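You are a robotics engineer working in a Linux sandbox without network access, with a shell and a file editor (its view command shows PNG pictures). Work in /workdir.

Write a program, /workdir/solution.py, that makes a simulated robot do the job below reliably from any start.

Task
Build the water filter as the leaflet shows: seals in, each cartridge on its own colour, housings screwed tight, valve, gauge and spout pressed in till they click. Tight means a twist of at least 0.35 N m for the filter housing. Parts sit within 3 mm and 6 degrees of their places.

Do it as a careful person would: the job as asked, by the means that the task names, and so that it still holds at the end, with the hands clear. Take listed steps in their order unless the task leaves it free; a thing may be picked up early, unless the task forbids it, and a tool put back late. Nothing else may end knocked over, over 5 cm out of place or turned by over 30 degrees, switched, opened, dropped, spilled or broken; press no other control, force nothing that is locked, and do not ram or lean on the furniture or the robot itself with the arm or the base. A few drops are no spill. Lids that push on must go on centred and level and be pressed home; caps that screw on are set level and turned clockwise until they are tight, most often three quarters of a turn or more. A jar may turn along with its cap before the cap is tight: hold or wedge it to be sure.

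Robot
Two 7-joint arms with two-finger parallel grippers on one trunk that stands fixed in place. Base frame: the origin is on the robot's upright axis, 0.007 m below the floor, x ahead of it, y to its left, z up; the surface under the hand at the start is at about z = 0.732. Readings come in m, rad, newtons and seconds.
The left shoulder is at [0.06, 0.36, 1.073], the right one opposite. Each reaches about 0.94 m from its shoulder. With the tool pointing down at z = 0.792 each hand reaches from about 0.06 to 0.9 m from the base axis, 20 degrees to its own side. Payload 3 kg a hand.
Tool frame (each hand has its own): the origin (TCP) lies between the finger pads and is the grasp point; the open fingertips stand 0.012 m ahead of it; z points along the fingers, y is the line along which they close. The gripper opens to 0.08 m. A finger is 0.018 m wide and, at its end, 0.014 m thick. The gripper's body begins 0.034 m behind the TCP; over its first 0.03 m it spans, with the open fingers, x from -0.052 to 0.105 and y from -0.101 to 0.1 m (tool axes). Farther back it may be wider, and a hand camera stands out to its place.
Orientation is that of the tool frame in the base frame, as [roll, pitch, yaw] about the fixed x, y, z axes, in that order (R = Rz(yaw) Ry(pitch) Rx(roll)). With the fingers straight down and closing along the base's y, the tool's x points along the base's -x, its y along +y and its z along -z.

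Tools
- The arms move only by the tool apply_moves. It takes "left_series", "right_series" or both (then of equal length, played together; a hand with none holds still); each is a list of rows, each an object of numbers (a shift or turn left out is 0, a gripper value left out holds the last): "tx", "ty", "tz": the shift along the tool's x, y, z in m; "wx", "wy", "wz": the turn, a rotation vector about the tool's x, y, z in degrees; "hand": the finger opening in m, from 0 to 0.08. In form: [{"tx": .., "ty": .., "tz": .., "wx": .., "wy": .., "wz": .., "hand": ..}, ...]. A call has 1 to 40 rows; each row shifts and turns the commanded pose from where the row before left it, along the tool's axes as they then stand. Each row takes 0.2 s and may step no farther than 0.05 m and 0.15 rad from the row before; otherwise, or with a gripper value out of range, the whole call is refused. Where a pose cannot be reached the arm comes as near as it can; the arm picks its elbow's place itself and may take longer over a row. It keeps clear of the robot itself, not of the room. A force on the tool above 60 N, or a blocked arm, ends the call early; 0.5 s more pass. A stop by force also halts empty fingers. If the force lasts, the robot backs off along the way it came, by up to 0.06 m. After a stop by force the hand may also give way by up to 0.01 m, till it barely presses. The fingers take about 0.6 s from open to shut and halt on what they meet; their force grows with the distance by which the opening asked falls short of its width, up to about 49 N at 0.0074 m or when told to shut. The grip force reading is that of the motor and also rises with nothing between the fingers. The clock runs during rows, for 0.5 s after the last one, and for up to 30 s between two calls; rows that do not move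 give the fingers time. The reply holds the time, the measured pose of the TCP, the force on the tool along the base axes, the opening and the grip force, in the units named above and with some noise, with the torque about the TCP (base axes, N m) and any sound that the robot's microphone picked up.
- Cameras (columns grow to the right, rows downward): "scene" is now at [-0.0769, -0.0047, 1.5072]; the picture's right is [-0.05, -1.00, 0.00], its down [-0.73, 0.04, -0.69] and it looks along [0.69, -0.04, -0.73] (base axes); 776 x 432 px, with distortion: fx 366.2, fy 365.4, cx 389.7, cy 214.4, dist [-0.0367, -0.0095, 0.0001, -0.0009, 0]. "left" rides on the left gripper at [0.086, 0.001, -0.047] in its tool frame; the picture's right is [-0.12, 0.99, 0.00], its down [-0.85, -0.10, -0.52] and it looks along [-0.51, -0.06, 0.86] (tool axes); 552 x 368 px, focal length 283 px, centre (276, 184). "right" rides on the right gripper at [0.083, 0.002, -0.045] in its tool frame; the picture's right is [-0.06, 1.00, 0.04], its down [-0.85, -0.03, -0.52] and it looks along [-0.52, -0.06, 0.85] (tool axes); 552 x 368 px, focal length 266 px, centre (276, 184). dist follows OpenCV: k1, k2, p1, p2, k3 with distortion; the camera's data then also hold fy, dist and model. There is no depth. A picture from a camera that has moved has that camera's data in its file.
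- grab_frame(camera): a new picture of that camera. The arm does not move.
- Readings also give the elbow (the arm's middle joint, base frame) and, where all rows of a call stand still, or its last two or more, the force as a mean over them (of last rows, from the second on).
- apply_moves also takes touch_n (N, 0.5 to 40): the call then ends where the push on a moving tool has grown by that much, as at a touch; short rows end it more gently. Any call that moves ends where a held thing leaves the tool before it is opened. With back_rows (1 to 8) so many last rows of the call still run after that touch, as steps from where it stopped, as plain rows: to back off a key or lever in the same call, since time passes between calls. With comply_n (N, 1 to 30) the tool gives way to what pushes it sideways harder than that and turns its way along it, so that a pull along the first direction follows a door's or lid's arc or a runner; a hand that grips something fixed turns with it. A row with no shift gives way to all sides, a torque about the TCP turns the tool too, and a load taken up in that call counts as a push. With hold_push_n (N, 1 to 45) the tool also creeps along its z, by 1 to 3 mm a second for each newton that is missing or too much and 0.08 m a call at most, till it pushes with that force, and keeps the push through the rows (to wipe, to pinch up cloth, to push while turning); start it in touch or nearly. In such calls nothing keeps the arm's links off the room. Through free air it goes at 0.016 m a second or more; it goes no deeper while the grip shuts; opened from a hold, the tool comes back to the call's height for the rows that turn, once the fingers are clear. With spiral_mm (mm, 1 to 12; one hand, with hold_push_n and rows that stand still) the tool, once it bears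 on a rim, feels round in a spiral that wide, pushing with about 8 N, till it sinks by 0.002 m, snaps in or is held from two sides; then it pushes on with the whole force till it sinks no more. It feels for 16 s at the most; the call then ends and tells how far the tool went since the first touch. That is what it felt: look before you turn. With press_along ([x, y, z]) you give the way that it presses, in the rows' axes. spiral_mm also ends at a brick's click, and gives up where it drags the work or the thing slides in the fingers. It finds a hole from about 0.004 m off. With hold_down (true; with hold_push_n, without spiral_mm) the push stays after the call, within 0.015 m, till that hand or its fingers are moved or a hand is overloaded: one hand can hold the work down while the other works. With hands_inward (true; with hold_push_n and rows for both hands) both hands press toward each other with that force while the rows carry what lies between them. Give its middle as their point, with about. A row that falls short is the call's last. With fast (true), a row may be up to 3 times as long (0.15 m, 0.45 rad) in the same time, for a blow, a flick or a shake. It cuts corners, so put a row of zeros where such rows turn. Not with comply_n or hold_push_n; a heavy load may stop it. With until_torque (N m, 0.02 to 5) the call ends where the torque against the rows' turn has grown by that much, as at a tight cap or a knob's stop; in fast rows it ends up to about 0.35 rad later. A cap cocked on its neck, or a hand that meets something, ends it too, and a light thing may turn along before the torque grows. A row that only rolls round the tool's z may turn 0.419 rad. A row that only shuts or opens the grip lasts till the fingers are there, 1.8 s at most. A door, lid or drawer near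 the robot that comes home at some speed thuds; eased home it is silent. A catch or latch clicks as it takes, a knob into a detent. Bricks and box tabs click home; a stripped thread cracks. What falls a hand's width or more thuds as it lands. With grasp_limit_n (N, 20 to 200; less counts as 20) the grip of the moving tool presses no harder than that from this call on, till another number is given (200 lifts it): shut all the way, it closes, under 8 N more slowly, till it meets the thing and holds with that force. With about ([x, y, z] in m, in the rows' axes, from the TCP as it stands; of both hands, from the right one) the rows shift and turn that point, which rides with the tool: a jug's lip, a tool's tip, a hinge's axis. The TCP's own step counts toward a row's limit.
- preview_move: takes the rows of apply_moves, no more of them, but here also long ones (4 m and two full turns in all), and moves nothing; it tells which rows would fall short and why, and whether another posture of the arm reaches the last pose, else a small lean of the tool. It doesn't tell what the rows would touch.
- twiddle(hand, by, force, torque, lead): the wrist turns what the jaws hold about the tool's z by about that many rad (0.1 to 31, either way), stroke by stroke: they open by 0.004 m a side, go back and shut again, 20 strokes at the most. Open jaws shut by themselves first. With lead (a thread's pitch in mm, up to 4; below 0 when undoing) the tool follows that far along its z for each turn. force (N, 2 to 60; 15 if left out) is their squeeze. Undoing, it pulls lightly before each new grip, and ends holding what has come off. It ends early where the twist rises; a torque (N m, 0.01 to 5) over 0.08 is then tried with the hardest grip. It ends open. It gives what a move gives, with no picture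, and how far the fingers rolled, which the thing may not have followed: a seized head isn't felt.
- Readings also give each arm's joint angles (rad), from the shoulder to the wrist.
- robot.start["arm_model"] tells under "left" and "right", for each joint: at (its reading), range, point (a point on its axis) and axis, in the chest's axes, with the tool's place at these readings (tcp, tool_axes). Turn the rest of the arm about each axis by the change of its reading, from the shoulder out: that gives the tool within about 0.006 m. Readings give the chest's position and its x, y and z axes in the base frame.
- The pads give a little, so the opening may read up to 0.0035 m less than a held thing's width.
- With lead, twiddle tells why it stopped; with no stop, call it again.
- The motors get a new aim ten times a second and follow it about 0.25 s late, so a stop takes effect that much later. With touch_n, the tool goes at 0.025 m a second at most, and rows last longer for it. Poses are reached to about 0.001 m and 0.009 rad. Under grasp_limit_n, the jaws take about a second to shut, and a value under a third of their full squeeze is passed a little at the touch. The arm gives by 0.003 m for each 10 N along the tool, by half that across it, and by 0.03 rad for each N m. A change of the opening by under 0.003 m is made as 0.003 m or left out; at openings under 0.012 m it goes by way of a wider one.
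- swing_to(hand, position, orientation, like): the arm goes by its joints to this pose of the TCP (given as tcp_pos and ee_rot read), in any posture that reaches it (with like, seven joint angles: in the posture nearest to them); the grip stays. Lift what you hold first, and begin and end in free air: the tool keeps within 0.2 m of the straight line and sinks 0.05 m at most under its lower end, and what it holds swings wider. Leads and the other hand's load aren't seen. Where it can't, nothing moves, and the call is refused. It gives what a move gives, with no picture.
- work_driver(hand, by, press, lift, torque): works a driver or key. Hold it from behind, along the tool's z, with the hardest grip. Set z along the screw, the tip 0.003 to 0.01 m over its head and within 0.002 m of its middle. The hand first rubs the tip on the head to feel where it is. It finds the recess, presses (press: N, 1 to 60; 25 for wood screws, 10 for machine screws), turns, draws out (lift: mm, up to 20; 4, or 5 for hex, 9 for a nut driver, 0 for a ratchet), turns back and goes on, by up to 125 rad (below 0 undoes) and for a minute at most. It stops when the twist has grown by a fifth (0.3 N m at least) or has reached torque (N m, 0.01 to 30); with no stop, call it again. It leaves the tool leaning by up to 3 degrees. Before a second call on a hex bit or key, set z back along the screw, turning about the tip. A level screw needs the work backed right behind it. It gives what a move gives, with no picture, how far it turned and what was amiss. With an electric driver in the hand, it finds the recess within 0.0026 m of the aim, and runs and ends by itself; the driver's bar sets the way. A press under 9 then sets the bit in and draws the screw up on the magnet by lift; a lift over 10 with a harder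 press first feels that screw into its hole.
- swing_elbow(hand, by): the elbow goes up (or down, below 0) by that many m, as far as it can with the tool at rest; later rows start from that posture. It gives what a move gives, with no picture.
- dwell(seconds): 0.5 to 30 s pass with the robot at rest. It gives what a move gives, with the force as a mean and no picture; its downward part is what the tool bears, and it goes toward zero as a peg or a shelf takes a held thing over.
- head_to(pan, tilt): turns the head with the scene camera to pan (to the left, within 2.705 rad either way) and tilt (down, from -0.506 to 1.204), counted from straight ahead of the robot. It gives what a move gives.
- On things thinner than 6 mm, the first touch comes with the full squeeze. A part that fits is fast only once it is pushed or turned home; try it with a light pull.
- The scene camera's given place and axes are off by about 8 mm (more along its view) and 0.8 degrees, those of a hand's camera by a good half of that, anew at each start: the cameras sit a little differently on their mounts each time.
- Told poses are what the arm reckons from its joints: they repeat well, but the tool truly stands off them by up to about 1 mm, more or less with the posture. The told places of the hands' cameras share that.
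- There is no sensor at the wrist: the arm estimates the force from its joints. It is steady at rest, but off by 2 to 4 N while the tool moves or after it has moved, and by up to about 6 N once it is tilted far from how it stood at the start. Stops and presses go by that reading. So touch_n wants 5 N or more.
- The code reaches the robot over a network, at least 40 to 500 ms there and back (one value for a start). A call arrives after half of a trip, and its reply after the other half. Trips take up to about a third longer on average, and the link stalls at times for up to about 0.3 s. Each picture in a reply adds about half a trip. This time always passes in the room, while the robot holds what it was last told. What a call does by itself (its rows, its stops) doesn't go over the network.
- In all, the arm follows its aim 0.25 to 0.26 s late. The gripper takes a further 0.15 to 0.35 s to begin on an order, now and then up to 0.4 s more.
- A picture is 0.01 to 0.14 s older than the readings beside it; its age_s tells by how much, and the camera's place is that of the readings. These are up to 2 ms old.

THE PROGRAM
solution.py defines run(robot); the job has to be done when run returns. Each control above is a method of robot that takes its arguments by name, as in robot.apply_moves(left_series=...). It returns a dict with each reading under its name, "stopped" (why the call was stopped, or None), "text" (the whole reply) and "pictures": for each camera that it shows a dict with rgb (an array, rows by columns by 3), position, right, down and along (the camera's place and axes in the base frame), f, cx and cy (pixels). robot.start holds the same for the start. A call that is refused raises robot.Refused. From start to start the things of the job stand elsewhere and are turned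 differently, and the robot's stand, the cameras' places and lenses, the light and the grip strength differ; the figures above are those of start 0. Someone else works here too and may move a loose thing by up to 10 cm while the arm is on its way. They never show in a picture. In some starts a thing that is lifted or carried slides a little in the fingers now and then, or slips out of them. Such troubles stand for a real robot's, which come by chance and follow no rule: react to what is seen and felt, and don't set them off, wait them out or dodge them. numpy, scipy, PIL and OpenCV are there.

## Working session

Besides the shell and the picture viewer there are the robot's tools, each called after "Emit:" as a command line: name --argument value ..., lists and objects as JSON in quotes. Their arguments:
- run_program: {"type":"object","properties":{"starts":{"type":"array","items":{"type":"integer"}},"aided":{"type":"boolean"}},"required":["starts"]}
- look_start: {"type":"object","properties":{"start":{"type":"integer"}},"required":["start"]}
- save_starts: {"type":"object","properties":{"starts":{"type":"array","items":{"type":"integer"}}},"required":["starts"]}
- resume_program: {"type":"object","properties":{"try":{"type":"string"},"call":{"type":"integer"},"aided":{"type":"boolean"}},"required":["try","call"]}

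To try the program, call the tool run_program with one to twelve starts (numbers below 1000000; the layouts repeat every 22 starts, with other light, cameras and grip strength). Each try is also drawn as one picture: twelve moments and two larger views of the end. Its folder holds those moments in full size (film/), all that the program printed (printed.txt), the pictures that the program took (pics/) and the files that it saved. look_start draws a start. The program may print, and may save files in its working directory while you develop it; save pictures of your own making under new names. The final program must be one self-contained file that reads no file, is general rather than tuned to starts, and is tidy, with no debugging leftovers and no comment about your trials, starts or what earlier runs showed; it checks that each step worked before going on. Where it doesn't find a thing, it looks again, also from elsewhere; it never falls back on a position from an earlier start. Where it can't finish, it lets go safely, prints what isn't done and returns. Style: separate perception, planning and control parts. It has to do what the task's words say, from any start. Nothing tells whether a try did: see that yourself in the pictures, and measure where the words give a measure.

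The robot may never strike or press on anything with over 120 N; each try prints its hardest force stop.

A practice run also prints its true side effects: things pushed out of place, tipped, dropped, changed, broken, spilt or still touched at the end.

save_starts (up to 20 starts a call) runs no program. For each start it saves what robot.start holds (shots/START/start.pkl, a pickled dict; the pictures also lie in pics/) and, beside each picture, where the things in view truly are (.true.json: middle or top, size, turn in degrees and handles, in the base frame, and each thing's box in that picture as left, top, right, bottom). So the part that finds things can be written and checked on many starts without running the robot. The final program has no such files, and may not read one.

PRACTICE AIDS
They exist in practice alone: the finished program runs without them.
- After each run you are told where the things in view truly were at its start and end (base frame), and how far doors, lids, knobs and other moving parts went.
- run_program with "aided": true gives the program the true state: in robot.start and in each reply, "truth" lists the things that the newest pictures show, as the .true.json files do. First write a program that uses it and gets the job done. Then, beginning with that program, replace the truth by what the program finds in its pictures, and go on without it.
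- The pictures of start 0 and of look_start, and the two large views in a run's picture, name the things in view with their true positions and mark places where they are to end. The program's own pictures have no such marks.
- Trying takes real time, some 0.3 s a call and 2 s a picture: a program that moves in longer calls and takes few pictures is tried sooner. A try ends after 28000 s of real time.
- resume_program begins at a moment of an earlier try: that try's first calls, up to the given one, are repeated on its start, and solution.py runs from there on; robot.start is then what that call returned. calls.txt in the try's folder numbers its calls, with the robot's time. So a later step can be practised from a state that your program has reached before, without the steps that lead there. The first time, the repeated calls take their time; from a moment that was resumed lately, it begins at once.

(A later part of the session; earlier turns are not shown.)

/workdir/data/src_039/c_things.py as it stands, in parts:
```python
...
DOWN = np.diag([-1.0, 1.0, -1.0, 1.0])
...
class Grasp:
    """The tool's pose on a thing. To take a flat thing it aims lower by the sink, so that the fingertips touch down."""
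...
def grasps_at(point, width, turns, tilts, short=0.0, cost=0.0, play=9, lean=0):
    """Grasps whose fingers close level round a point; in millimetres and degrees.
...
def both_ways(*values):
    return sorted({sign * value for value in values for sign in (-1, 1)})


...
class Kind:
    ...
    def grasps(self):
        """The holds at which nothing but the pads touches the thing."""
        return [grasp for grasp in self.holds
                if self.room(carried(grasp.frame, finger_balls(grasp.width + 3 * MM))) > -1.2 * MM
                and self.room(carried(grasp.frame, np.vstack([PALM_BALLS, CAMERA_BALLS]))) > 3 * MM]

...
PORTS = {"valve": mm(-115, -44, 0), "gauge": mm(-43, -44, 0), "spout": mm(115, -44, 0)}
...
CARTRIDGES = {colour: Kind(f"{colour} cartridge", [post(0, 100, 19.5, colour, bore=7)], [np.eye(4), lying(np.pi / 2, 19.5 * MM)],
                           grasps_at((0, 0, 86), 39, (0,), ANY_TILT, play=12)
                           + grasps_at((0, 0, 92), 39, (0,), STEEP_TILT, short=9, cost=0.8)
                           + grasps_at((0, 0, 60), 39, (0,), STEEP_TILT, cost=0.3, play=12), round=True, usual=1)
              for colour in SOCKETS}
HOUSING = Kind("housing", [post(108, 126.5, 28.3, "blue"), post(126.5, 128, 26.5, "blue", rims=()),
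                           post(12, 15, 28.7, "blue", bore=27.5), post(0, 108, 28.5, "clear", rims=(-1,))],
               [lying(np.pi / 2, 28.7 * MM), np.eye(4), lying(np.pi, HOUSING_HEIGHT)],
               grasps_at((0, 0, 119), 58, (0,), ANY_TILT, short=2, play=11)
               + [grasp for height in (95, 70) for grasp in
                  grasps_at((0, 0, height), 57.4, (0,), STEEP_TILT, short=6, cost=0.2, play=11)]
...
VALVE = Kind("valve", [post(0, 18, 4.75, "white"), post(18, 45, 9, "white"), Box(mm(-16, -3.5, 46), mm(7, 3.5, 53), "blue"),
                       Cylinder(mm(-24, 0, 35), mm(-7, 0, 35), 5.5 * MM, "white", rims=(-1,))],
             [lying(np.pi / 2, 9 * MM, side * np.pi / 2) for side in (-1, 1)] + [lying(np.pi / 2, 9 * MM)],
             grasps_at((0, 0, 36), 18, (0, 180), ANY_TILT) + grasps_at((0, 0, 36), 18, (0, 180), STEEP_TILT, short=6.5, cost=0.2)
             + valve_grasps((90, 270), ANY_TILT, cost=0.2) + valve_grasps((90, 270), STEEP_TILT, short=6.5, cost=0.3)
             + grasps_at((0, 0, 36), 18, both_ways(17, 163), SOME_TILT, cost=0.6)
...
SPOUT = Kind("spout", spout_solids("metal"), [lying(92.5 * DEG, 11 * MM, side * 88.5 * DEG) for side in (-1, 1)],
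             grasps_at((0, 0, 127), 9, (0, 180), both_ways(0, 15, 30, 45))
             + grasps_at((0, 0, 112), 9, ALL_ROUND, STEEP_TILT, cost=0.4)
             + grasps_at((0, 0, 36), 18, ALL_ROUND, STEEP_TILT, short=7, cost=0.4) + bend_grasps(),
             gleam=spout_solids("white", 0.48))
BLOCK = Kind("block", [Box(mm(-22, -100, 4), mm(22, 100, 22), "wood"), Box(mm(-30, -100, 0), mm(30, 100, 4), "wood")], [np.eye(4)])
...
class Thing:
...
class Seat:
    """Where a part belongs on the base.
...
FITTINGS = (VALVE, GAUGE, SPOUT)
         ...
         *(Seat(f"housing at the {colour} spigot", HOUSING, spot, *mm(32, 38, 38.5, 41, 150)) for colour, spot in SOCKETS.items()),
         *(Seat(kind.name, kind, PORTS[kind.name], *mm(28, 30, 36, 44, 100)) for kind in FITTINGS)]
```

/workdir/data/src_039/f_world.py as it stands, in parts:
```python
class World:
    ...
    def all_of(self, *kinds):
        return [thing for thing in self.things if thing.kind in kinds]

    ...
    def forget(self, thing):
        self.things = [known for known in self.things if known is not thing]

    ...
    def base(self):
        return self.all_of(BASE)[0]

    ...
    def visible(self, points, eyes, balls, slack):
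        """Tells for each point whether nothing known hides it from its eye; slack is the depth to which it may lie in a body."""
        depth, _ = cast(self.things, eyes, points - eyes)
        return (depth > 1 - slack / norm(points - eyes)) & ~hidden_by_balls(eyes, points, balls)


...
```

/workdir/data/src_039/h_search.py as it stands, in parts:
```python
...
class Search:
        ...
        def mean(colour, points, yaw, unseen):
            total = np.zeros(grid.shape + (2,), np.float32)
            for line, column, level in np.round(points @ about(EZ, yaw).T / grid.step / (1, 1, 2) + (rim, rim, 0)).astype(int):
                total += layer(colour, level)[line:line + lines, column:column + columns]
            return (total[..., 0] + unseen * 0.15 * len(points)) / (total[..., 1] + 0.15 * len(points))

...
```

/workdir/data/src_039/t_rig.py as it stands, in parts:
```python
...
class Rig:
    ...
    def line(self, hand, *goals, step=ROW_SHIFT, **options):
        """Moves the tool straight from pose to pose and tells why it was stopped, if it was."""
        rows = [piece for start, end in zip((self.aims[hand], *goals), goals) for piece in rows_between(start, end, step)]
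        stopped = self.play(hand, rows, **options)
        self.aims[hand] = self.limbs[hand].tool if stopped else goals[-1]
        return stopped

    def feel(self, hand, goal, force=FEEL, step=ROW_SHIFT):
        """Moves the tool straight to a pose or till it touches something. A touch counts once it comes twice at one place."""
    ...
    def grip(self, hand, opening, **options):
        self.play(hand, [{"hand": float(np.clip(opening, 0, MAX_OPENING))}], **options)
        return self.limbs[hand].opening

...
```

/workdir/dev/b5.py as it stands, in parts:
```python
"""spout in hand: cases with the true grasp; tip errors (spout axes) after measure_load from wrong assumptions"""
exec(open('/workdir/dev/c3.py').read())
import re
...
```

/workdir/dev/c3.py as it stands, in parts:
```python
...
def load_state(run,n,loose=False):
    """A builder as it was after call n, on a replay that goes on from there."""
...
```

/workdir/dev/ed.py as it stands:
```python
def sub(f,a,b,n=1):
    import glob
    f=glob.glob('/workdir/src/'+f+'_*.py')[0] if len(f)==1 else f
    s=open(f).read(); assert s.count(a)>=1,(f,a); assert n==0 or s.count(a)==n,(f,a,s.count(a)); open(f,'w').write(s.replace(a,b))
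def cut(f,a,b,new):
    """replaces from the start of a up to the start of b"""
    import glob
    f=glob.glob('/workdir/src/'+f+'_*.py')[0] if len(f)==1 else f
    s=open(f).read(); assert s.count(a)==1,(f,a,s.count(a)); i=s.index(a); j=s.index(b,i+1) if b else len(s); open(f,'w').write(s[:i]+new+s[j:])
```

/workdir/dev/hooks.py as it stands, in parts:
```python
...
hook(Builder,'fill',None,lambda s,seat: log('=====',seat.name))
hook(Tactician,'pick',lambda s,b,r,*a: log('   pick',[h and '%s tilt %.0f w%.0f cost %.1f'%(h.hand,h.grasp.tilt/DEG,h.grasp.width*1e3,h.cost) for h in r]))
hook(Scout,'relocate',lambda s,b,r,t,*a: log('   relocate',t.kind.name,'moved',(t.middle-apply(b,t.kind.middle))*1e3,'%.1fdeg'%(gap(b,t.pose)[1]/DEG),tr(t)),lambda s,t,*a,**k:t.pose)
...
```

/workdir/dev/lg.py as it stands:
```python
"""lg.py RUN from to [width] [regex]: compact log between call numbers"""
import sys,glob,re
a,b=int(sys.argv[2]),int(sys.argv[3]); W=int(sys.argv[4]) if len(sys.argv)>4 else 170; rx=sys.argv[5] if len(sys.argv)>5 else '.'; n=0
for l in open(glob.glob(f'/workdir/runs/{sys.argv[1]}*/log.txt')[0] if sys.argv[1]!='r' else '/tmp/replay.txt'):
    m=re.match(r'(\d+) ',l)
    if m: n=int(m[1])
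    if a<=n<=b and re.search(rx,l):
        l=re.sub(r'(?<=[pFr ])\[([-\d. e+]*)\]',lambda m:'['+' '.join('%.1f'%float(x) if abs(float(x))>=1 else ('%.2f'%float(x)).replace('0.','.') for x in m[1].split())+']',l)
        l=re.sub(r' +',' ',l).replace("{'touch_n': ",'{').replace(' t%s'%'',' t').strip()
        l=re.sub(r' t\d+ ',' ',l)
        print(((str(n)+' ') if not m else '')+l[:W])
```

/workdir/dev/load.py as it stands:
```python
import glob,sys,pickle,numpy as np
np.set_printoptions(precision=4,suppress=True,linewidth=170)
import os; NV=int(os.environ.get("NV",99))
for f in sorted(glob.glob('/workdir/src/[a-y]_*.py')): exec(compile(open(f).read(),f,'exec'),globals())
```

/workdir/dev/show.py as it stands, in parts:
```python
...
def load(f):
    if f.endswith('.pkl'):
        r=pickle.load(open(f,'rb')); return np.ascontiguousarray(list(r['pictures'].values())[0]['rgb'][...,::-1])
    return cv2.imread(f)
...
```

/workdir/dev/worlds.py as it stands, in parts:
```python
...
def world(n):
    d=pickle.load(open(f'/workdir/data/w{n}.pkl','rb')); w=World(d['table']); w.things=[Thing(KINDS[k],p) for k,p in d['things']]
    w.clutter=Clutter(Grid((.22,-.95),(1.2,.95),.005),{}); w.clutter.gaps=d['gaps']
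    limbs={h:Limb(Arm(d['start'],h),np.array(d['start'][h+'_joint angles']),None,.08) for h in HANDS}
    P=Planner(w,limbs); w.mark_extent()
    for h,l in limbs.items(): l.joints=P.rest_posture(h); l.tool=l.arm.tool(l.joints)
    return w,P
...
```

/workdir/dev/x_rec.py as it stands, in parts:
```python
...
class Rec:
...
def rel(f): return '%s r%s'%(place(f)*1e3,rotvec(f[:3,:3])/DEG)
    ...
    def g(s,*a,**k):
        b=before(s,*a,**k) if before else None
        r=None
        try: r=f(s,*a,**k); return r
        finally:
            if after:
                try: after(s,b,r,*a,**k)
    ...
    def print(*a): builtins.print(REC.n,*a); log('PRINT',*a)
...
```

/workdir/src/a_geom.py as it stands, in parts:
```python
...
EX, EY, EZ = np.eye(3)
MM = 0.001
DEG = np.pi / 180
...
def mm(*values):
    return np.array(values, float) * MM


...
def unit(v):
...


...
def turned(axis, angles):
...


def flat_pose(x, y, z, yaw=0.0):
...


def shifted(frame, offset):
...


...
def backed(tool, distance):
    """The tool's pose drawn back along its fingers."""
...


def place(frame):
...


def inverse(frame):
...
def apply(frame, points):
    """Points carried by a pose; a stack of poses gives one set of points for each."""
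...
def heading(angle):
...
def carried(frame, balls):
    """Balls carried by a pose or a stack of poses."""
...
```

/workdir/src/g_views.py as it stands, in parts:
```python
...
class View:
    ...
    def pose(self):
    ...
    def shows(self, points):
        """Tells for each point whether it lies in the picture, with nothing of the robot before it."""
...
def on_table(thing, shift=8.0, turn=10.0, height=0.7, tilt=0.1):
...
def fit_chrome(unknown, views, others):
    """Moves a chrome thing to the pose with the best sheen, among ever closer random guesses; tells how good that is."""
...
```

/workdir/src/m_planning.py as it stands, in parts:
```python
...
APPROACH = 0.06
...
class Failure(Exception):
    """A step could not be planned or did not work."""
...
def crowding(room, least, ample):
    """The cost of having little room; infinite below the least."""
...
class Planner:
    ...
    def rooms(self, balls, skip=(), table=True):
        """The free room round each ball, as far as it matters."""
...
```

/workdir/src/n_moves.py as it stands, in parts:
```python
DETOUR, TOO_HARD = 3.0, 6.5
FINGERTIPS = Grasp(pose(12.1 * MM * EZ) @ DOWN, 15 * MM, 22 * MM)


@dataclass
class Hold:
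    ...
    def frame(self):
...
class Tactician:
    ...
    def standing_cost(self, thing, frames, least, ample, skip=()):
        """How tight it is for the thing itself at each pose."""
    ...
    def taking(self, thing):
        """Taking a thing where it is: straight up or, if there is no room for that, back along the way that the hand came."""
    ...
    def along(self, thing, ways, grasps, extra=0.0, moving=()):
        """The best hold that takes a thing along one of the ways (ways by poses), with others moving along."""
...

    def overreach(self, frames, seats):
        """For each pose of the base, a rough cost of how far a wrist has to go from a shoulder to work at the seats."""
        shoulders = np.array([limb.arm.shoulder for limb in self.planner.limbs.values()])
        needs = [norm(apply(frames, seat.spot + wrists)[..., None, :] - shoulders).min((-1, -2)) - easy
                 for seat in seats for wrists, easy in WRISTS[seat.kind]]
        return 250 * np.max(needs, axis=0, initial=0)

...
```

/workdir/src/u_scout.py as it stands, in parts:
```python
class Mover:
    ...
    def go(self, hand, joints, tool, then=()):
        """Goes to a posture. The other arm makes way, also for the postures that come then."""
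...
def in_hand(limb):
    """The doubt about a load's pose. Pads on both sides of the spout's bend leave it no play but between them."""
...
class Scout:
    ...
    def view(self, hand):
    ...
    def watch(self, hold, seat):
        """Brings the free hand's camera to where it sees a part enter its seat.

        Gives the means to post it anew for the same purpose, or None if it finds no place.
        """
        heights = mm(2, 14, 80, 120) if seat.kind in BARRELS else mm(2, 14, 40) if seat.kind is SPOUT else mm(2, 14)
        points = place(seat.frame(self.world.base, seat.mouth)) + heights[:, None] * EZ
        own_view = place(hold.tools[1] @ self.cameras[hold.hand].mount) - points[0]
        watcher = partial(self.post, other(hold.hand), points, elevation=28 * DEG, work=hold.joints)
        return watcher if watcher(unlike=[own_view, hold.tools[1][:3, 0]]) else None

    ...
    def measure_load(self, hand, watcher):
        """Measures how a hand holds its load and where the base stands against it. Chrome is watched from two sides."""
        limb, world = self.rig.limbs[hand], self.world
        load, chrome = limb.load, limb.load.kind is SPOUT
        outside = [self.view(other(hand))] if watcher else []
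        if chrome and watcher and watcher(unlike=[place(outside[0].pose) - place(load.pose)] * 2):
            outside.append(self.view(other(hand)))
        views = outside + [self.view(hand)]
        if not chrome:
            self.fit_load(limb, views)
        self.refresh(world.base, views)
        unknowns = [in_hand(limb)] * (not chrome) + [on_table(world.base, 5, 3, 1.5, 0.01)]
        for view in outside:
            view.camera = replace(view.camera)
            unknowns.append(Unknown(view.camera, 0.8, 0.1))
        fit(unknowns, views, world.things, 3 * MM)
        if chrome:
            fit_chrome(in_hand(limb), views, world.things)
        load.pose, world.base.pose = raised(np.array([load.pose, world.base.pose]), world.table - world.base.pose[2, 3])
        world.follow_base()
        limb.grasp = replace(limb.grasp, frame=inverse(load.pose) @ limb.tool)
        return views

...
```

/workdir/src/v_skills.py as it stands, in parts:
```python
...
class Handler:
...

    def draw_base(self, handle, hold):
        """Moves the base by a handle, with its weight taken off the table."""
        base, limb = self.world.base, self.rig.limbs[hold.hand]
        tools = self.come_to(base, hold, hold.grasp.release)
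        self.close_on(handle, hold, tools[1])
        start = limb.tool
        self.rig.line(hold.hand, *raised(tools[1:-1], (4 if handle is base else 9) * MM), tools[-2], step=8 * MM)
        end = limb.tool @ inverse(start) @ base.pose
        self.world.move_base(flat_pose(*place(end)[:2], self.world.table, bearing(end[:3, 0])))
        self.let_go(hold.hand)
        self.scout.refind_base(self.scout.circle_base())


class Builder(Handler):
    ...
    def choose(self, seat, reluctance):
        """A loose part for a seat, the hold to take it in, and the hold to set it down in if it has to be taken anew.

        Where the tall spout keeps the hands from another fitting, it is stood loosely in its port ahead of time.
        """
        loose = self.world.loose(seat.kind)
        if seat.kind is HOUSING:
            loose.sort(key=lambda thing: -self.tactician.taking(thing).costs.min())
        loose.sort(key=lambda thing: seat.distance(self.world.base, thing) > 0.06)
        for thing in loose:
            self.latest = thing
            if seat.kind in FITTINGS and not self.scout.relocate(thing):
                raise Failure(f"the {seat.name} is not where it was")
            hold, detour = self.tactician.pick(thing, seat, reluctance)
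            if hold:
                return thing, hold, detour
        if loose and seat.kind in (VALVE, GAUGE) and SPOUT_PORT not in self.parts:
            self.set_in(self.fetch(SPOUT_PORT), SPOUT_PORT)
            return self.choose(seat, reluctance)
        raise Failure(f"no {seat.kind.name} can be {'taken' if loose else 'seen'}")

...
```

```bash
cd /workdir && cat > /tmp/e5.py <<'EOF'
exec(open('/workdir/dev/ed.py').read())
sub('u','''        if chrome:
            fit_chrome(in_hand(limb), views, world.things)
''','''        foot = apply(load.pose, [25 * MM * EZ])
        if chrome and any(view.shows(foot) & world.visible(foot, place(view.pose), view.balls, slack=0.025) for view in views):
            fit_chrome(in_hand(limb), views, world.things)
''')
sub('u','mm(2, 14, 40) if seat.kind is SPOUT','mm(2, 14, 40, 150) if seat.kind is SPOUT')
sub('c','''         *(Seat(kind.name, kind, PORTS[kind.name], *mm(28, 30, 36, 44, 100)) for kind in FITTINGS)]''','''         *(Seat(kind.name, kind, PORTS[kind.name], *mm(28, 30, 36, 44, clear)) for kind, clear in zip(FITTINGS, (100, 100, 165)))]''')
sub('c','''             grasps_at((0, 0, 127), 9, (0, 180), both_ways(0, 15, 30, 45))
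''','''             [grasp for turn, cost in ((0, 0), (180, 1.5)) for grasp in grasps_at((0, 0, 127), 9, (turn,), both_ways(0, 15, 30, 45), cost=cost)]
''')
EOF
python /tmp/e5.py; cd dev; python - <<'EOF'
from load import *
print([(round(g.frame[0,0],2),round(g.cost,2)) for g in SPOUT.grasps[:14]])
EOF
export OMP_NUM_THREADS=1; (WRONG="[np.eye(4),pose(mm(8,0,0)),pose(mm(0,0,-9)),turned(EY,22*DEG),turned(EY,-22*DEG),pose(mm(-3,0,-6))@turned(EY,14*DEG)]" python b5.py > /tmp/o1.txt 2>&1 & OWN=1 python b5.py > /tmp/o2.txt 2>&1; wait; cat /tmp/o1.txt /tmp/o2.txt)
```

```text
[(np.float64(-0.71), 0.24), (np.float64(-0.87), 0.16), (np.float64(-0.97), 0.08), (np.float64(-1.0), 0.0), (np.float64(1.0), 1.5), (np.float64(0.97), 1.58), (np.float64(0.87), 1.66), (np.float64(0.71), 1.74), (np.float64(0.26), 0.95), (np.float64(-0.0), 0.87), (np.float64(-0.21), 0.81), (np.float64(-0.41), 0.75), (np.float64(-0.59), 0.68), (np.float64(-0.74), 0.62)]
032_start24  F 2   0.9 -0.6 -0.6 |  0.4 -0.9 -0.4 | -4.0 -7.2  2.7 |  1.1 -0.1 -0.5 |  1.9  0.8 -0.7 |  1.2 -0.3 -0.7
033_start22  F 2   0.1  0.5  1.4 | -0.2 -0.3  0.6 | -0.5 -0.2  0.7 | -0.8  0.4  0.7 | -0.5 -0.2  0.7 | -0.6  0.2  0.7
033_start25  F 2   1.9  0.3 -0.6 |  2.0  0.3 -0.7 |  0.9 -4.2  0.8 |  2.0  0.4 -0.6 |  1.8  0.2 -0.7 |  1.9  0.2 -0.7
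034_start7   F 2  -1.6  0.1  0.8 | -1.6  0.5  0.9 | -1.3  0.2  0.7 | -1.6  0.3  0.8 |-46.6 -0.0  9.4 | -1.6  0.5  0.8
037_start5   F 2  -1.1 -0.2  0.3 | -3.3 -1.2  0.6 | -6.3 -3.9  4.4 | -2.7 -0.7  0.3 | -3.1 -1.2  0.4 |  0.8  0.7 -0.2
038_start6   F 2   0.5  0.1  0.1 |  0.8  0.0  0.3 | -0.8 -2.8  1.3 |  1.1 -0.2  0.7 |  0.7  0.1  0.2 | -0.8 -2.4  1.1
038_start8   A 2  -0.2 -0.7 -0.5 | -0.1 -0.6  0.0 | -0.4 -0.7 -0.2 | -0.2 -0.8 -0.3 | -0.1 -0.7  0.0 | -0.2 -0.6  0.1
038_start10  A 2   1.2 -0.0  0.6 |  1.2 -0.2  0.7 |  1.2  0.2  1.6 |  1.6 -0.2  1.6 |  1.1 -0.2  0.9 |  1.2 -0.0  1.4
038_start31  A 1  -0.0 -0.5  0.9 |  4.7 -0.5 -2.3 | -3.8  0.2  3.2 |  0.0 -0.5  0.9 | -0.1 -0.5  1.1 | -3.2 -0.2  1.4
039_start11  F 2   0.8  1.8  0.3 |  0.7  1.4  0.4 |  1.6  2.0  0.2 |  1.4  1.7  0.2 |-47.4  0.0 10.4 |  0.8  1.9  0.1
039_start14  F 2   0.5 -0.6 -0.7 |  0.5 -0.8 -0.9 | -0.4 -5.4  1.0 |  0.7 -0.6 -1.1 |  0.5 -0.5 -0.7 |  0.5 -0.7 -0.9
039_start20  A 2   1.9  0.3 -1.4 |  1.8  0.2 -1.2 |  1.6 -0.2 -1.3 |  1.8  0.5 -1.4 |  1.6  0.3 -1.3 |  1.8  0.2 -1.3
039_start12  F 2   4.4  0.6  4.2 |  7.7  0.0  2.6 |  3.5  1.3  4.6 |  5.1  0.3  3.3 |  2.8  0.9  3.4 |  4.1  0.8  4.2
039_start17  F 2  -6.9  3.8  6.3 | -3.4  2.5  5.2 | -7.4  4.5  7.1 | -2.1  2.7  0.2 | -7.6  3.9  6.8 | -7.5  5.2  7.4
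x>2.5: [2 4 5 2 5 3] x>6: [1 1 2 0 3 1] z>3 [2 1 4 1 4 2]
032_start24  F 2   0.0 -0.0 -0.6 |  5.0 -0.0 -0.6 |  0.0 -0.0  4.4 |  8.8 -0.0 -0.3 |-21.9 -0.0  1.4 |-34.1 -0.4  5.7
033_start22  F 2  -1.1  0.5 -2.4 | -3.9  0.2 -4.6 |  3.3 -0.1  1.6 | -5.5  0.6 -6.9 | -4.5  0.5 -5.0 |  1.0  0.2  0.9
033_start25  F 2   0.0  0.0 -1.3 |  5.0  0.0 -1.4 | -0.0  0.0  3.7 |  8.7  0.0 -1.1 |-21.6  0.0  0.8 |  2.1  0.2 -3.2
034_start7   F 2  -0.0 -0.0  0.4 |  4.3 -0.0  2.9 | -2.5 -0.0  4.7 |  8.7 -0.0  0.7 |-21.6 -0.0  2.2 | 13.2 -0.0  2.6
037_start5   F 2   0.0  0.0 -1.3 |  5.0  0.0 -1.0 | -0.1  0.0  3.9 |  8.7  0.0 -1.0 |-21.7  0.0  0.9 | -3.4  0.1  7.5
038_start6   F 2   0.1  0.0 -1.7 |  5.1  0.0 -1.6 | -0.0  0.0  3.3 |  8.8  0.0 -1.6 |-21.4  0.0  0.7 |  9.9 -0.7  1.0
038_start8   A 2   0.4 -0.3  0.5 |  3.9 -0.5 -0.6 |  0.3 -0.5  1.9 |  0.4 -0.5 -0.7 |  3.0 -0.2 -0.8 |  0.7 -0.5  0.5
038_start10  A 2  -3.2  0.1 -0.4 |  4.9  0.1 -1.2 | -3.2  0.1 -0.4 | -3.4  0.1 -0.0 | -3.1  0.1 -0.2 | -3.3  0.2  0.6
038_start31  A 1  -0.0 -0.5  0.9 | -0.7 -0.4  2.8 | -4.1  0.0  3.3 |  1.6 -0.6 -3.5 |  0.1 -0.6  0.8 |  4.1 -0.5 -2.0
039_start11  F 2   0.0 -0.0  0.3 |  5.0  0.0  0.7 |  0.0  0.0  5.4 |  8.8  0.0  0.7 |-22.0 -0.0  2.4 |  9.4  0.7 -2.2
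039_start14  F 2   0.0 -0.0 -0.6 |  1.7  0.3 -0.6 |  0.0 -0.0  4.4 |  8.8 -0.0 -0.2 |-22.0 -0.0  1.2 | 14.6 -0.0  3.8
039_start20  A 2   3.1 -0.1 -0.3 |  0.9 -0.1  1.0 |  2.3  0.1  1.1 |  0.9 -0.2  1.9 |  3.1  0.5 -1.3 | -1.3 -0.2 -0.7
039_start12  F 2  -0.0 -0.0 -0.6 |  4.8 -0.0  0.7 | -1.3 -0.0  4.3 |  8.9 -0.0 -0.2 |-22.3 -0.0  1.3 | 14.2 -0.0  2.9
039_start17  F 2  16.8 -1.3  1.8 |  3.6  0.7  1.9 | 14.6 -5.6 11.9 |  7.2  2.2 -3.3 |-19.2 -3.6  0.4 | 10.3  3.6  2.8
x>2.5: [ 3 11  5 11 13 10] x>6: [1 0 1 9 9 7] z>3 [ 0  1 10  3  1  4]
```

```bash
cd /workdir && python dev/lg.py 039_start12 560 2000 170 'PRINT|=====|in_seat|relocate|pick|left the|found spout' | head -70
```

```text
567 relocate gauge moved [-.84 -.56 .00] 1.5deg TE [-.92 -.67 -.45] yaw -140.0 tilt 65
567 pick ['right tilt 20 w34 cost 1.4', None]
643 ===== spout
651 found spout 0.27 [735.3 -447.5 816.0]
651 relocate spout moved [.29 -.49 .00] 1.0deg TE [-.32 .22 -1.2] yaw -90.0 tilt 3
651 pick ['right tilt 15 w9 cost 0.6', None]
675 PRINT spout: the spout is not where it was
706 found spout 0.00 [739.8 -454.9 816.0]
706 in_seat 0.04 [111.5 -47.0 27.0] r[4.4 5.2 157.6] TE [-34.5 -134.2 -99.2] yaw -28.0 tilt 93
706 found spout 0.28 [378.8 -266.4 741.2]
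712 found spout 0.22 [380.1 -266.4 741.2]
712 relocate spout moved [-13.3 -81.8 .00] 177.3deg TE [-3.5 1.3 -.17] yaw -28.0 tilt 93
712 ===== spout
720 found spout 0.27 [378.2 -266.1 741.2]
720 relocate spout moved [-1.9 .36 .00] 0.1deg TE [-1.7 .91 -.17] yaw -28.0 tilt 93
720 pick ['right tilt 90 w9 cost 9.2', None]
771 PRINT spout: the spout is not where it was
804 found spout 0.00 [742.6 -451.2 816.0]
804 in_seat 0.03 [113.7 -44.5 26.3] r[-1.9 1.1 26.8] TE [-45.5 53.3 -96.8] yaw 28.0 tilt 93
804 found spout 0.31 [365.7 -124.0 741.2]
811 found spout 0.31 [365.3 -123.3 741.2]
811 relocate spout moved [-9.3 52.2 .00] 115.7deg TE [.25 -2.6 -.17] yaw 28.0 tilt 93
811 ===== spout
820 found spout 0.34 [366.3 -124.3 741.2]
820 relocate spout moved [.96 -.96 .00] 0.7deg TE [-.71 -1.6 -.17] yaw 28.0 tilt 93
820 pick ['right tilt 73 w9 cost 8.8', None]
916 PRINT spout: the spout is not where it was
947 found spout 0.00 [738.0 -444.4 816.0]
947 in_seat 0.04 [116.6 -46.4 31.1] r[2.4 -6.2 -107.0] TE [-79.6 -91.9 -102.8] yaw 154.0 tilt 93
947 found spout 0.26 [291.3 -232.6 741.2]
955 found spout 0.20 [294.8 -232.3 741.2]
955 relocate spout moved [-72.5 -78.9 .00] 115.3deg TE [-2.5 1.2 -.17] yaw 154.0 tilt 93
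955 ===== spout
963 found spout 0.25 [292.6 -231.5 741.2]
963 relocate spout moved [-2.2 .80 .00] 1.6deg TE [-.22 .49 -.17] yaw 154.0 tilt 93
963 pick ['right tilt 78 w18 cost 2.4', 'right tilt 78 w18 cost 13.3']
986 found spout 0.24 [571.3 -312.9 741.3]
986 relocate spout moved [-1.8 -1.8 .00] 0.8deg TE [-1.6 1.3 -.36] yaw -72.0 tilt 92
986 pick ['right tilt 73 w9 cost 7.1', None]
1018 PRINT spout: the spout is not where it was
1048 found spout 0.00 [737.4 -447.4 816.0]
1048 in_seat 0.03 [112.8 -43.4 33.4] r[-.39 1.6 -.60] TE [28.5 -61.9 -91.9] yaw -20.0 tilt 102
1048 found spout 0.06 [142.1 -294.6 741.2]
1057 found spout 0.08 [424.7 -244.8 741.2]
1057 relocate spout moved [.00 .00 .00] 0.0deg TE [57.9 -94.0 11.8] yaw -20.0 tilt 102
1064 found spout 0.00 [151.7 -290.3 741.2]
1064 found spout 0.06 [106.7 -331.2 741.2]
1064 relocate spout moved [.00 .00 .00] 0.0deg TE [282.8 47.3 11.8] yaw -20.0 tilt 102
1071 relocate spout moved [.00 .00 .00] 0.0deg TE [9.9 -58.4 11.8] yaw -20.0 tilt 102
1080 found spout 0.00 [424.2 -686.4 741.2]
1080 relocate spout moved [.00 .00 .00] 0.0deg TE [7.0 433.6 11.8] yaw -20.0 tilt 102
1087 found spout 0.00 [599.1 377.1 741.2]
1087 found spout 0.04 [677.0 408.4 741.2]
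1087 relocate spout moved [.00 .00 .00] 0.0deg TE [-164.1 -631.4 11.8] yaw -20.0 tilt 102
1087 ===== spout
1087 PRINT spout: no spout can be seen
1119 found spout 0.00 [737.9 -449.9 816.0]
1119 in_seat 0.04 [114.5 -41.0 28.1] r[.98 -2.2 150.7] TE [12.3 -113.3 -87.8] yaw -20.0 tilt 102
1119 found spout 0.10 [117.6 -337.7 741.2]
1127 found spout 0.11 [421.4 -239.3 741.2]
1127 relocate spout moved [.00 .00 .00] 0.0deg TE [57.9 -94.0 11.8] yaw -20.0 tilt 102
1134 found spout 0.01 [116.7 -334.9 741.2]
1134 found spout 0.04 [66.7 -304.5 741.2]
1134 relocate spout moved [.00 .00 .00] 0.0deg TE [307.4 90.3 11.8] yaw -20.0 tilt 102
1140 relocate spout moved [.00 .00 .00] 0.0deg TE [7.0 -67.4 11.8] yaw -20.0 tilt 102
1147 found spout 0.03 [628.4 380.6 741.2]
1147 found spout 0.05 [656.9 371.0 741.2]
1147 relocate spout moved [.00 .00 .00] 0.0deg TE [-197.1 -622.4 11.8] yaw -20.0 tilt 102
1154 found spout 0.01 [593.9 420.7 741.2]
1154 relocate spout moved [.00 .00 .00] 0.0deg TE [-176.1 -658.4 11.8] yaw -20.0 tilt 102
```

```bash
cd /workdir && cat > /tmp/e6.py <<'EOF'
exec(open('/workdir/dev/ed.py').read())
sub('n','''FINGERTIPS = Grasp(pose(12.1 * MM * EZ) @ DOWN, 15 * MM, 22 * MM)
''','''FINGERTIPS = Grasp(pose(12.1 * MM * EZ) @ DOWN, 15 * MM, 22 * MM)
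SHUT_TIPS = [Grasp(turned(EZ, turn) @ pose(9 * MM * abs(np.sin(tilt)) * EZ) @ turned(EY, tilt) @ FINGERTIPS.frame, 0.0, 0.0, abs(tilt))
             for turn in circle(4) for tilt in np.array(both_ways(0, 20, 40)) * DEG]
''')
sub('n','''    def overreach(self''','''    def shove(self, thing):
        """A way for the shut fingertips to push a thing out into the open; None if there is none."""
        random, count, balls = self.planner.random, 3000, carried(thing.pose, thing.kind.balls)
        yaws, lengths = random.uniform((-np.pi, 0.02), (np.pi, 0.15), (count, 2)).T
        aims, shares = random.choice(balls, count), np.linspace(0, 1, 9)
        x, y, z = (aims[:, :3] + aims[:, 3:] * random.uniform((-1, -1, -0.8), (1, 1, 0.6), (count, 3))).T
        lines = flat_pose(x, y, np.maximum(z, self.world.table + 2 * MM), yaws)
        ahead, aside, _, radii = np.moveaxis(carried(inverse(lines), balls), -1, 0)
        rear = np.where(np.abs(aside) < radii + 14 * MM, ahead - radii, 0).min(1)
        ways = lines[:, None] @ pose((rear[:, None] - 20 * MM + (lengths[:, None] + 8 * MM) * shares)[..., None] * EX)
        moved = shifted(thing.pose, (lengths[:, None] * shares)[..., None] * heading(yaws)[:, None])
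        pressed = min(self.planner.rooms(balls, (thing,), table=False).min(), 0) - 2 * MM
        costs = self.standing_cost(thing, moved, pressed, 5 * MM).mean(1) + 2 * self.standing_cost(thing, moved[:, -1], 8 * MM, 40 * MM)
        costs += 12 * lengths + 4 * np.abs(aside.mean(1)) / thing.kind.reach + 60 * z + 5 * ~self.world.on_table(place(moved[:, -1]))
        tips = self.planner.rooms(carried(ways, mm((0, 0, 9, 9))), (thing,), table=False).min((1, 2))
        best = np.argsort(costs + crowding(tips, 2.2 * MM, 7 * MM))[:60]
        hold = self.along(None, ways[best], SHUT_TIPS, costs[best], (thing,))
        return hold if hold.cost < np.inf else None

    def overreach(self''')
sub('v','''    def draw_base(self''','''    def shove(self, thing):
        """Pushes a thing that the fingers cannot get round into the open, if there is a way."""
        rig, hold = self.rig, self.tactician.shove(thing)
        if hold:
            rig.grip(hold.hand, 0)
            self.mover.go(hold.hand, hold.joints[0], hold.tools[0], hold.joints)
            if not rig.feel(hold.hand, hold.tools[1]):
                rig.feel(hold.hand, hold.tools[-2])
            rig.line(hold.hand, backed(rig.limbs[hold.hand].tool, APPROACH))

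    def draw_base(self''')
sub('v','''        raise Failure(f"no {seat.kind.name} can be {'taken' if loose else 'seen'}")''','''        if loose:
            self.shove(self.latest)
        raise Failure(f"no {seat.kind.name} can be {'taken as it lies' if loose else 'seen'}")''')
EOF
python /tmp/e6.py; cd dev; python lg.py 039_start17 500 2000 150 'PRINT|relocate valve|left the' | head -12; cat x_keep.py x_short.py
```

```text
504 relocate valve moved [.16 -.43 .00] 0.8deg TE [.76 -.09 -1.1] yaw 56.0 tilt 90
515 r swing p[703.7 -148.2 822.5] F[-.30 -.90 -1.1] T[ 0.14 -0.06 0.03] w0.0 ['stopped (right hand): the held thing left the tool; the commanded pose 
515 PRINT valve: the valve slipped out of the fingers
561 relocate valve moved [-.29 .10 .00] 0.3deg TE [.21 -1.5 3.9] yaw -110.0 tilt 90
567 relocate valve moved [-.28 .24 .00] 0.4deg TE [.50 -1.8 3.9] yaw -110.0 tilt 90
602 relocate valve moved [.41 .82 .00] 1.3deg TE [.07 -.56 3.9] yaw -109.0 tilt 90
602 PRINT valve: no valve can be taken
646 relocate valve moved [-.30 .19 .00] 0.7deg TE [.11 -.66 3.9] yaw -109.0 tilt 90
646 PRINT valve: no valve can be taken
691 relocate valve moved [.33 -.23 .00] 0.1deg TE [-.54 -.12 3.9] yaw -109.0 tilt 90
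697 relocate valve moved [-1.2 .61 .00] 0.1deg TE [.62 -.73 3.9] yaw -109.0 tilt 90
697 PRINT valve: no valve can be taken
KEEP=(10,11)
ALL=SEATS; SEATS=[ALL[i] for i in KEEP]
def _fake(s,b,r):
    for i in (6,7,8):
        if i not in KEEP: t=Thing(HOUSING,ALL[i].frame(s.world.base,ALL[i].home)); s.world.things.append(t); s.world.mount(t)
_fill=Builder.fill
def fill(s,seat):
    if seat is [x for x in SEATS if x.kind in FITTINGS][0] and not hasattr(s,'faked'): s.faked=1; _fake(s,0,0)
    return _fill(s,seat)
Builder.fill=fill
```

```bash
cd /workdir && python - <<'EOF'
exec(open('/workdir/dev/ed.py').read())
sub('n','''        costs += 12 * lengths + 4 * np.abs(aside.mean(1)) / thing.kind.reach + 60 * z + 5 * ~self.world.on_table(place(moved[:, -1]))
''','''        costs += 12 * lengths + 4 * np.abs(aside.mean(1)) / thing.kind.reach + 60 * (z - self.world.table)
        costs += 5 * ~self.world.on_table(place(moved[:, -1]))
''')
EOF
cd dev; cat > /tmp/t1.py <<'EOF'
exec(open('/workdir/dev/c3.py').read())
import time
b=load_state('039_start17',602); w=b.world; T=b.tactician
def rep(name,t):
    t0=time.time(); c=T.taking(t).costs.min(); h=T.shove(t)
    if not h: print(name,'take %.1f'%c,'no shove'); return
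    d=place(h.tools[-2])-place(h.tools[1]); p=t.pose; m=t.middle; t.pose=shifted(p,d-unit(d)*.008); c2=T.taking(t).costs.min(); t.pose=p
    print(name,'take %.1f ->%.1f'%(c,c2),h.hand,'cost %.1f'%h.cost,'tilt %.0f'%(h.grasp.tilt/DEG),'from',(place(h.frame)-m)*1e3,'by',d*1e3,'t%.0f'%(time.time()-t0),flush=True)
v=w.all_of(VALVE)[0]; blk=w.all_of(BLOCK)[0]; print(rel(inverse(blk.pose)@v.pose),blk.pose[:3,0]); rep('17',v)
for name,f in (('valve|base',w.base.pose@pose(mm(0,-74,0))@VALVE.rests[2]),('valve|block',blk.pose@pose(mm(32,0,4))@turned(EZ,np.pi/2)@VALVE.rests[2]),('valve on base',w.base.pose@pose(mm(40,-26,28))@VALVE.rests[2])):
    v.pose=f; rep(name,v)
w.forget(v)
for t in list(w.mounted): w.forget(t)
for k,y in ((CARTRIDGES['black'],-84),(HOUSING,-93)):
    t=Thing(k,w.base.pose@pose(mm(30,y,0))@k.rests[k is not HOUSING]); w.things.append(t); rep(k.name,t); w.forget(t)
import resource; print('peak MB',resource.getrusage(resource.RUSAGE_SELF).ru_maxrss/1024)
EOF
OMP_NUM_THREADS=1 python /tmp/t1.py
```

```text
[-44.    90.58   9.  ] r[ 38.2  103.84 103.84] [-0.36  0.93 -0.  ]
17 take inf ->0.8 right cost 3.0 tilt 0 from [ 37.6  -33.88   0.25] by [-72.66  38.77   0.  ] t1
valve|base take inf ->3.7 right cost 5.6 tilt 40 from [ 28.7  -23.25  13.65] by [-42.55  20.42   0.  ] t2
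valve|block take inf ->3.1 right cost 5.1 tilt 40 from [ 40.57 -15.13   9.09] by [-130.62   38.79    0.  ] t2
valve on base take inf no shove
black cartridge take inf ->0.6 right cost 4.1 tilt 20 from [43.26  5.51 11.67] by [-52.52 -15.27   0.  ] t2
housing take 0.6 ->0.5 right cost 3.5 tilt 0 from [53.11 16.02  4.6 ] by [-38.95 -33.12   0.  ] t2
peak MB 343.8515625
```

```bash
cd /workdir && sed -i 's/np.array(both_ways(0, 20, 40)) \* DEG\]/np.array(both_ways(0, 20, 40, 60)) * DEG]/' src/n_moves.py && python dev/lg.py 039_start15 128 141 230 | cut -c1-230; echo; python dev/lg.py 039_start11 108 139 200 | grep -v swing | cut -c1-200
```

```text
128 r swing p[299.9 -499.8 1169.0] F[.80 -.10 .30] T[ 0.18 0.1 -0.17] w0.0 q[-0.04 -0.98 -0.33 2.57 -0.27 1.52 -1.41]
129 l swing p[489.7 70.5 866.2] F[-.90 2.1 -1.2] T[-0.33 -0.01 0. ] w13.0 q[0.27 0.29 0.26 2.29 0.45 0.67 0.87]
130 pic left
131 l swing p[512.4 116.6 849.7] F[-1.4 1.9 -2.1] T[-0.22 -0.18 -0.03] w13.0 q[ 0.19 0.27 0.3 2.45 0.4 0.26 -1.48]
132 pic left
133 l swing p[570.1 44.0 849.3] F[.60 2.7 -.60] T[-0.36 -0.02 0.13] w13.0 q[ 0.32 0.55 0.21 1.88 0.11 0.9 -2.72]
134 pic left
134 relocate seal moved [-17.9 7.3 26.8] 58.9deg TE [.16 .26 1.3] yaw -34.0 tilt 0
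134 ===== seal at the white spigot
134 pick ['left tilt 0 w6 cost 0.2', None]
135 l grip 16 p[570.1 43.8 849.4] F[.80 2.5 -.60] T[-0.34 0.01 0.1 ] w15.8
136 l swing p[490.1 84.9 842.5] F[.10 1.0 -2.5] T[-0.09 0.02 0.01] w15.8 q[ 0.39 0.3 0.16 2.36 -0.08 0.48 -2.63]
137 pic left
137 refresh seal moved [.12 .40 .00] 0.3deg sup 0.68 like 0.94 TE [.04 -.14 1.3] yaw -34.0 tilt 0
138 l rows2 {8.0} p[490.3 84.6 782.9] F[-1.4 .50 -.60] T[-0.02 -0.18 0. ] w15.8 ['stopped in row 2 (left hand): F passed its limit at 60 N (the readings are from after the stop); the commanded pose is now the measured one']
139 l rows1 {8.0} p[490.3 84.5 782.9] F[-3.0 1.4 4.3] T[-0.05 -0.12 -0.02] w15.8
140 l grip 0 p[490.0 83.8 782.8] F[-2.9 -.70 4.6] T[-0.06 0.02 0. ] w6.5
141 l rows5 p[489.5 84.7 852.5] F[.30 .00 -3.6] T[ 0.02 0.05 -0.03] w6.5

108 l grip 64 p[533.9 99.7 772.0] F[.10 1.5 -1.5] T[-0.21 0.15 -0.04] w64.3
109 l rows1 p[533.9 99.9 777.6] F[.60 1.2 -1.0] T[-0.2 0.16 -0.13] w64.3
110 l grip 22 p[534.0 99.8 777.5] F[.60 1.1 -1.0] T[-0.19 0.15 -0.13] w22.1
111 l rows13 p[533.4 99.4 777.8] F[.20 -.10 .10] T[ 0. 0.2 -0.01] w22.1
112 l rows13 {36} p[533.9 99.2 772.7] F[-2.1 1.6 3.1] T[-0.14 0.2 -0.11] w22.1 ["stopped in row 10 (left hand): F changed by as much as was asked; the commanded pose now lies on the row's line, as far
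113 l rows1 p[533.7 100.3 777.6] F[.80 .70 -.50] T[-0.03 0.24 -0.06] w22.1
114 l grip 76 p[534.2 100.4 777.9] F[.90 .90 -.50] T[-0.03 0.24 -0.08] w75.5
115 l rows2 p[534.3 100.5 772.6] F[1.0 .70 -.60] T[-0.04 0.24 -0.11] w75.5
116 l grip 58 p[534.1 100.5 772.7] F[.90 .40 -.50] T[-0.05 0.24 -0.12] w57.4
117 l grip 64 p[534.1 100.5 772.7] F[1.1 .70 -.70] T[-0.05 0.24 -0.11] w63.6
118 l rows1 p[534.0 100.7 777.7] F[.90 .20 .70] T[-0.06 0.22 -0.12] w63.6
119 l grip 22 p[534.2 100.6 777.8] F[.90 .20 .90] T[-0.05 0.22 -0.12] w22.5
120 l rows13 p[534.3 101.2 778.3] F[.50 .60 -1.3] T[-0.09 0.23 -0.09] w22.5
121 l rows13 {36} p[534.9 100.1 772.4] F[-.20 .50 2.7] T[-0.18 0.21 0.04] w22.3 ["stopped in row 10 (left hand): F changed by as much as was asked; the commanded pose now lies on the row's line, as fa
122 l rows1 p[534.2 100.8 777.6] F[1.4 1.3 -.60] T[-0.2 0.24 -0.1 ] w22.5
123 l grip 76 p[534.2 100.8 777.7] F[1.3 1.1 -.50] T[-0.18 0.24 -0.11] w75.7
124 l rows2 p[534.3 100.7 772.5] F[1.3 .60 .60] T[-0.16 0.29 -0.08] w75.7
125 l grip 58 p[534.3 100.7 772.8] F[1.5 .30 .80] T[-0.16 0.28 -0.08] w57.8
126 l grip 64 p[534.3 100.7 772.8] F[1.2 .60 .60] T[-0.15 0.3 -0.07] w63.9
127 l rows1 p[534.3 100.9 777.9] F[.40 .90 -.40] T[-0.1 0.19 -0.26] w63.9
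128 l grip 22 p[534.4 100.9 777.7] F[.30 .90 -.40] T[-0.1 0.19 -0.26] w21.9
129 l rows13 p[534.3 101.1 777.5] F[.30 1.6 -1.3] T[-0.12 0.21 -0.04] w21.9
130 l rows13 {36} p[534.0 101.2 772.6] F[-3.0 2.8 4.9] T[-0.15 0.11 -0.07] w22.1 ["stopped in row 10 (left hand): F changed by as much as was asked; the commanded pose now lies on the row's line, as f
131 l rows1 p[534.8 100.1 777.6] F[-.50 1.2 -2.0] T[-0.08 -0.02 -0.08] w21.9
132 l grip 76 p[534.8 100.1 777.8] F[-.50 1.3 -2.0] T[-0.08 -0.04 -0.07] w76.4
133 l rows2 p[535.0 100.0 772.8] F[-.10 .40 -1.8] T[0. 0. 0.] w76.4
134 l grip 58 p[535.0 100.1 772.4] F[.10 1.2 -2.3] T[-0.08 0.08 0.02] w58.3
135 l grip 64 p[535.0 100.1 772.4] F[.10 1.2 -2.2] T[-0.08 0.09 0.01] w64.3
136 l rows1 p[534.9 100.1 778.0] F[-.10 .50 -2.8] T[-0.14 0.13 -0.03] w64.3
137 l grip 22 p[535.1 100.1 777.9] F[-.10 .40 -2.8] T[-0.13 0.11 -0.01] w22.1
138 l rows3 p[534.6 99.5 838.2] F[-.50 .90 -.40] T[-0.19 0. -0.11] w22.1
138 PRINT seal at the black spigot: the seal does not go down
```

```bash
cd /workdir && grep -c "passed its limit" runs/03[2-9]*/log.txt | grep -v ":0"; python dev/lg.py 039_start11 70 104 200 | grep -v "swing\|pic" | cut -c1-190; python dev/lg.py 039_start11 139 215 200 'PRINT|=====|in_seat|relocate|pick|left the|seal'| cut -c1-190 | head -12
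```

```text
runs/033_start23/log.txt:2
runs/033_start25/log.txt:1
runs/034_start16/log.txt:1
runs/039_start15/log.txt:1
70 l grip 12 p[546.5 75.6 772.6] F[1.1 1.5 -.70] T[-0.25 0.28 -0.1 ] w12.4
71 l rows2 p[546.4 76.1 831.8] F[.80 1.5 -.80] T[-0.15 0.25 -0.1 ] w12.4
71 stroke 1.57 of 1.57 left tilt 0 w15 cost 0.1
72 l grip 22 p[546.3 75.9 832.1] F[.20 1.4 -.60] T[-0.17 0.2 -0.11] w22.3
74 refresh base moved [-.31 1.0 .00] 0.4deg sup 0.73 like 0.88 TE [-.35 -.54 1.1] yaw -11.0 tilt 0
75 l rows2 p[534.8 100.3 778.4] F[.30 1.1 .70] T[-0.26 0.07 -0.05] w22.3
76 l rows11 {25} p[535.1 99.3 773.4] F[-.60 .80 .60] T[-0.25 0.06 -0.06] w22.3 ["stopped in row 8 (left hand): F changed by as much as was asked; the commanded pose now lies on the row's lin
77 l rows1 p[533.9 100.6 778.1] F[-.10 -.40 -1.7] T[-0.03 0.14 -0.19] w22.3
78 l grip 76 p[534.1 100.6 778.2] F[-.10 -.60 -1.7] T[-0.02 0.14 -0.19] w75.9
79 l rows3 p[534.4 100.4 772.2] F[-.40 .70 -.40] T[-0.2 0.06 -0.06] w75.9
80 l grip 58 p[534.1 100.3 772.2] F[-1.2 -.10 -.10] T[-0.19 0.06 -0.04] w58.0
81 l grip 64 p[534.3 101.5 772.3] F[-.20 1.2 -.20] T[-0.22 0.1 -0.09] w64.0
82 l rows1 p[533.9 101.6 777.5] F[.30 1.2 -1.9] T[-0.25 0.2 -0.18] w64.0
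83 l grip 22 p[534.3 101.2 778.3] F[.30 1.2 -2.1] T[-0.22 0.22 -0.23] w21.7
84 l rows13 p[534.3 101.2 778.3] F[-.30 1.6 -.30] T[-0.27 0.25 -0.06] w21.7
85 l rows11 {25} p[534.9 100.4 772.3] F[.30 -.10 3.5] T[-0.27 0.33 -0.11] w21.5 ["stopped in row 8 (left hand): F changed by as much as was asked; the commanded pose now lies on the row's li
86 l rows1 p[534.4 100.5 778.0] F[1.8 .40 -.20] T[-0.08 0.29 -0.12] w21.7
87 l grip 76 p[534.4 100.4 778.1] F[1.9 .30 -.20] T[-0.08 0.28 -0.11] w75.9
88 l rows3 p[534.3 100.5 772.7] F[.80 .50 .10] T[-0.11 0.18 0.01] w75.9
89 l grip 58 p[534.3 100.4 772.8] F[.90 .20 .30] T[-0.14 0.16 0.02] w57.9
90 l grip 64 p[534.3 100.5 772.3] F[.60 .40 .00] T[-0.12 0.14 -0.02] w63.9
91 l rows1 p[534.2 100.6 778.1] F[.10 .50 -.60] T[-0.12 0.09 -0.2 ] w63.9
92 l grip 22 p[534.3 100.6 778.0] F[.10 .40 -.60] T[-0.12 0.08 -0.21] w22.3
93 l rows13 p[533.7 99.9 778.5] F[-.10 1.3 -.90] T[-0.21 0.24 0.01] w22.3
94 l rows12 {32} p[533.9 100.7 772.7] F[-2.1 2.5 1.8] T[-0.13 0.28 -0.09] w22.3 ["stopped in row 9 (left hand): F changed by as much as was asked; the commanded pose now lies on the row's li
95 l rows1 p[534.2 99.8 777.3] F[.60 -.60 -1.6] T[ 0.03 0.22 -0.16] w22.3
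96 l grip 76 p[534.4 99.8 777.8] F[.70 -.10 -2.0] T[-0.03 0.19 -0.14] w75.6
97 l rows2 p[534.6 99.9 773.1] F[.40 .30 -.40] T[-0.07 0.16 -0.12] w75.6
98 l grip 58 p[534.6 100.1 773.2] F[.40 .30 -.30] T[-0.08 0.16 -0.11] w57.6
99 l grip 64 p[534.6 100.0 773.2] F[.40 .30 -.30] T[-0.07 0.15 -0.11] w63.6
100 l rows1 p[534.4 100.3 777.5] F[.30 1.0 -.50] T[-0.13 0.22 -0.18] w63.6
101 l grip 22 p[534.6 100.2 777.8] F[.30 .90 -.50] T[-0.12 0.23 -0.18] w22.1
102 l rows13 p[535.5 99.6 778.1] F[.00 2.1 -1.1] T[-0.33 0.06 -0.08] w22.1
103 l rows13 {36} p[535.9 100.2 772.3] F[-1.1 4.6 4.8] T[-0.31 0.04 -0.14] w21.7 ["stopped in row 11 (left hand): F changed by as much as was asked; the commanded pose now lies on the row's 
104 l rows1 p[533.6 99.9 777.7] F[-.30 1.7 -1.0] T[-0.14 0.15 -0.22] w22.1
168 found seal 0.52 [715.7 51.1 732.6]
168 found seal 0.59 [755.7 217.2 732.6]
168 found seal 0.52 [715.7 51.1 732.6]
168 found seal 0.52 [715.6 51.1 732.6]
168 found seal 0.04 [678.2 471.9 732.6]
168 in_seat 0.70 [.57 19.5 35.8] r[-8.6 -1.5 .00] TE [.45 .27 1.6] yaw 33.0 tilt 9
168 ===== seal at the black spigot
179 refresh seal moved [.45 -.19 -1.7] 1.3deg sup 0.74 like 0.85 [.12 21.7 26.3] r[-.75 -1.0 .12] TE [-.55 .26 2.1] yaw 33.0 tilt 0
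179 ===== seal at the white spigot
179 pick ['left tilt 0 w6 cost 0.3', None]
183 refresh seal moved [.09 .44 .00] 0.0deg sup 0.64 like 0.94 TE [.25 -.59 .40] yaw 3.0 tilt 0
211 refresh seal moved [.06 .74 -1.1] 0.3deg sup 0.72 like 0.85 [-86.0 22.6 26.9] r[.14 .23 -29.9] TE [-.14 -.18 1.4] yaw -115.0 tilt 0
```

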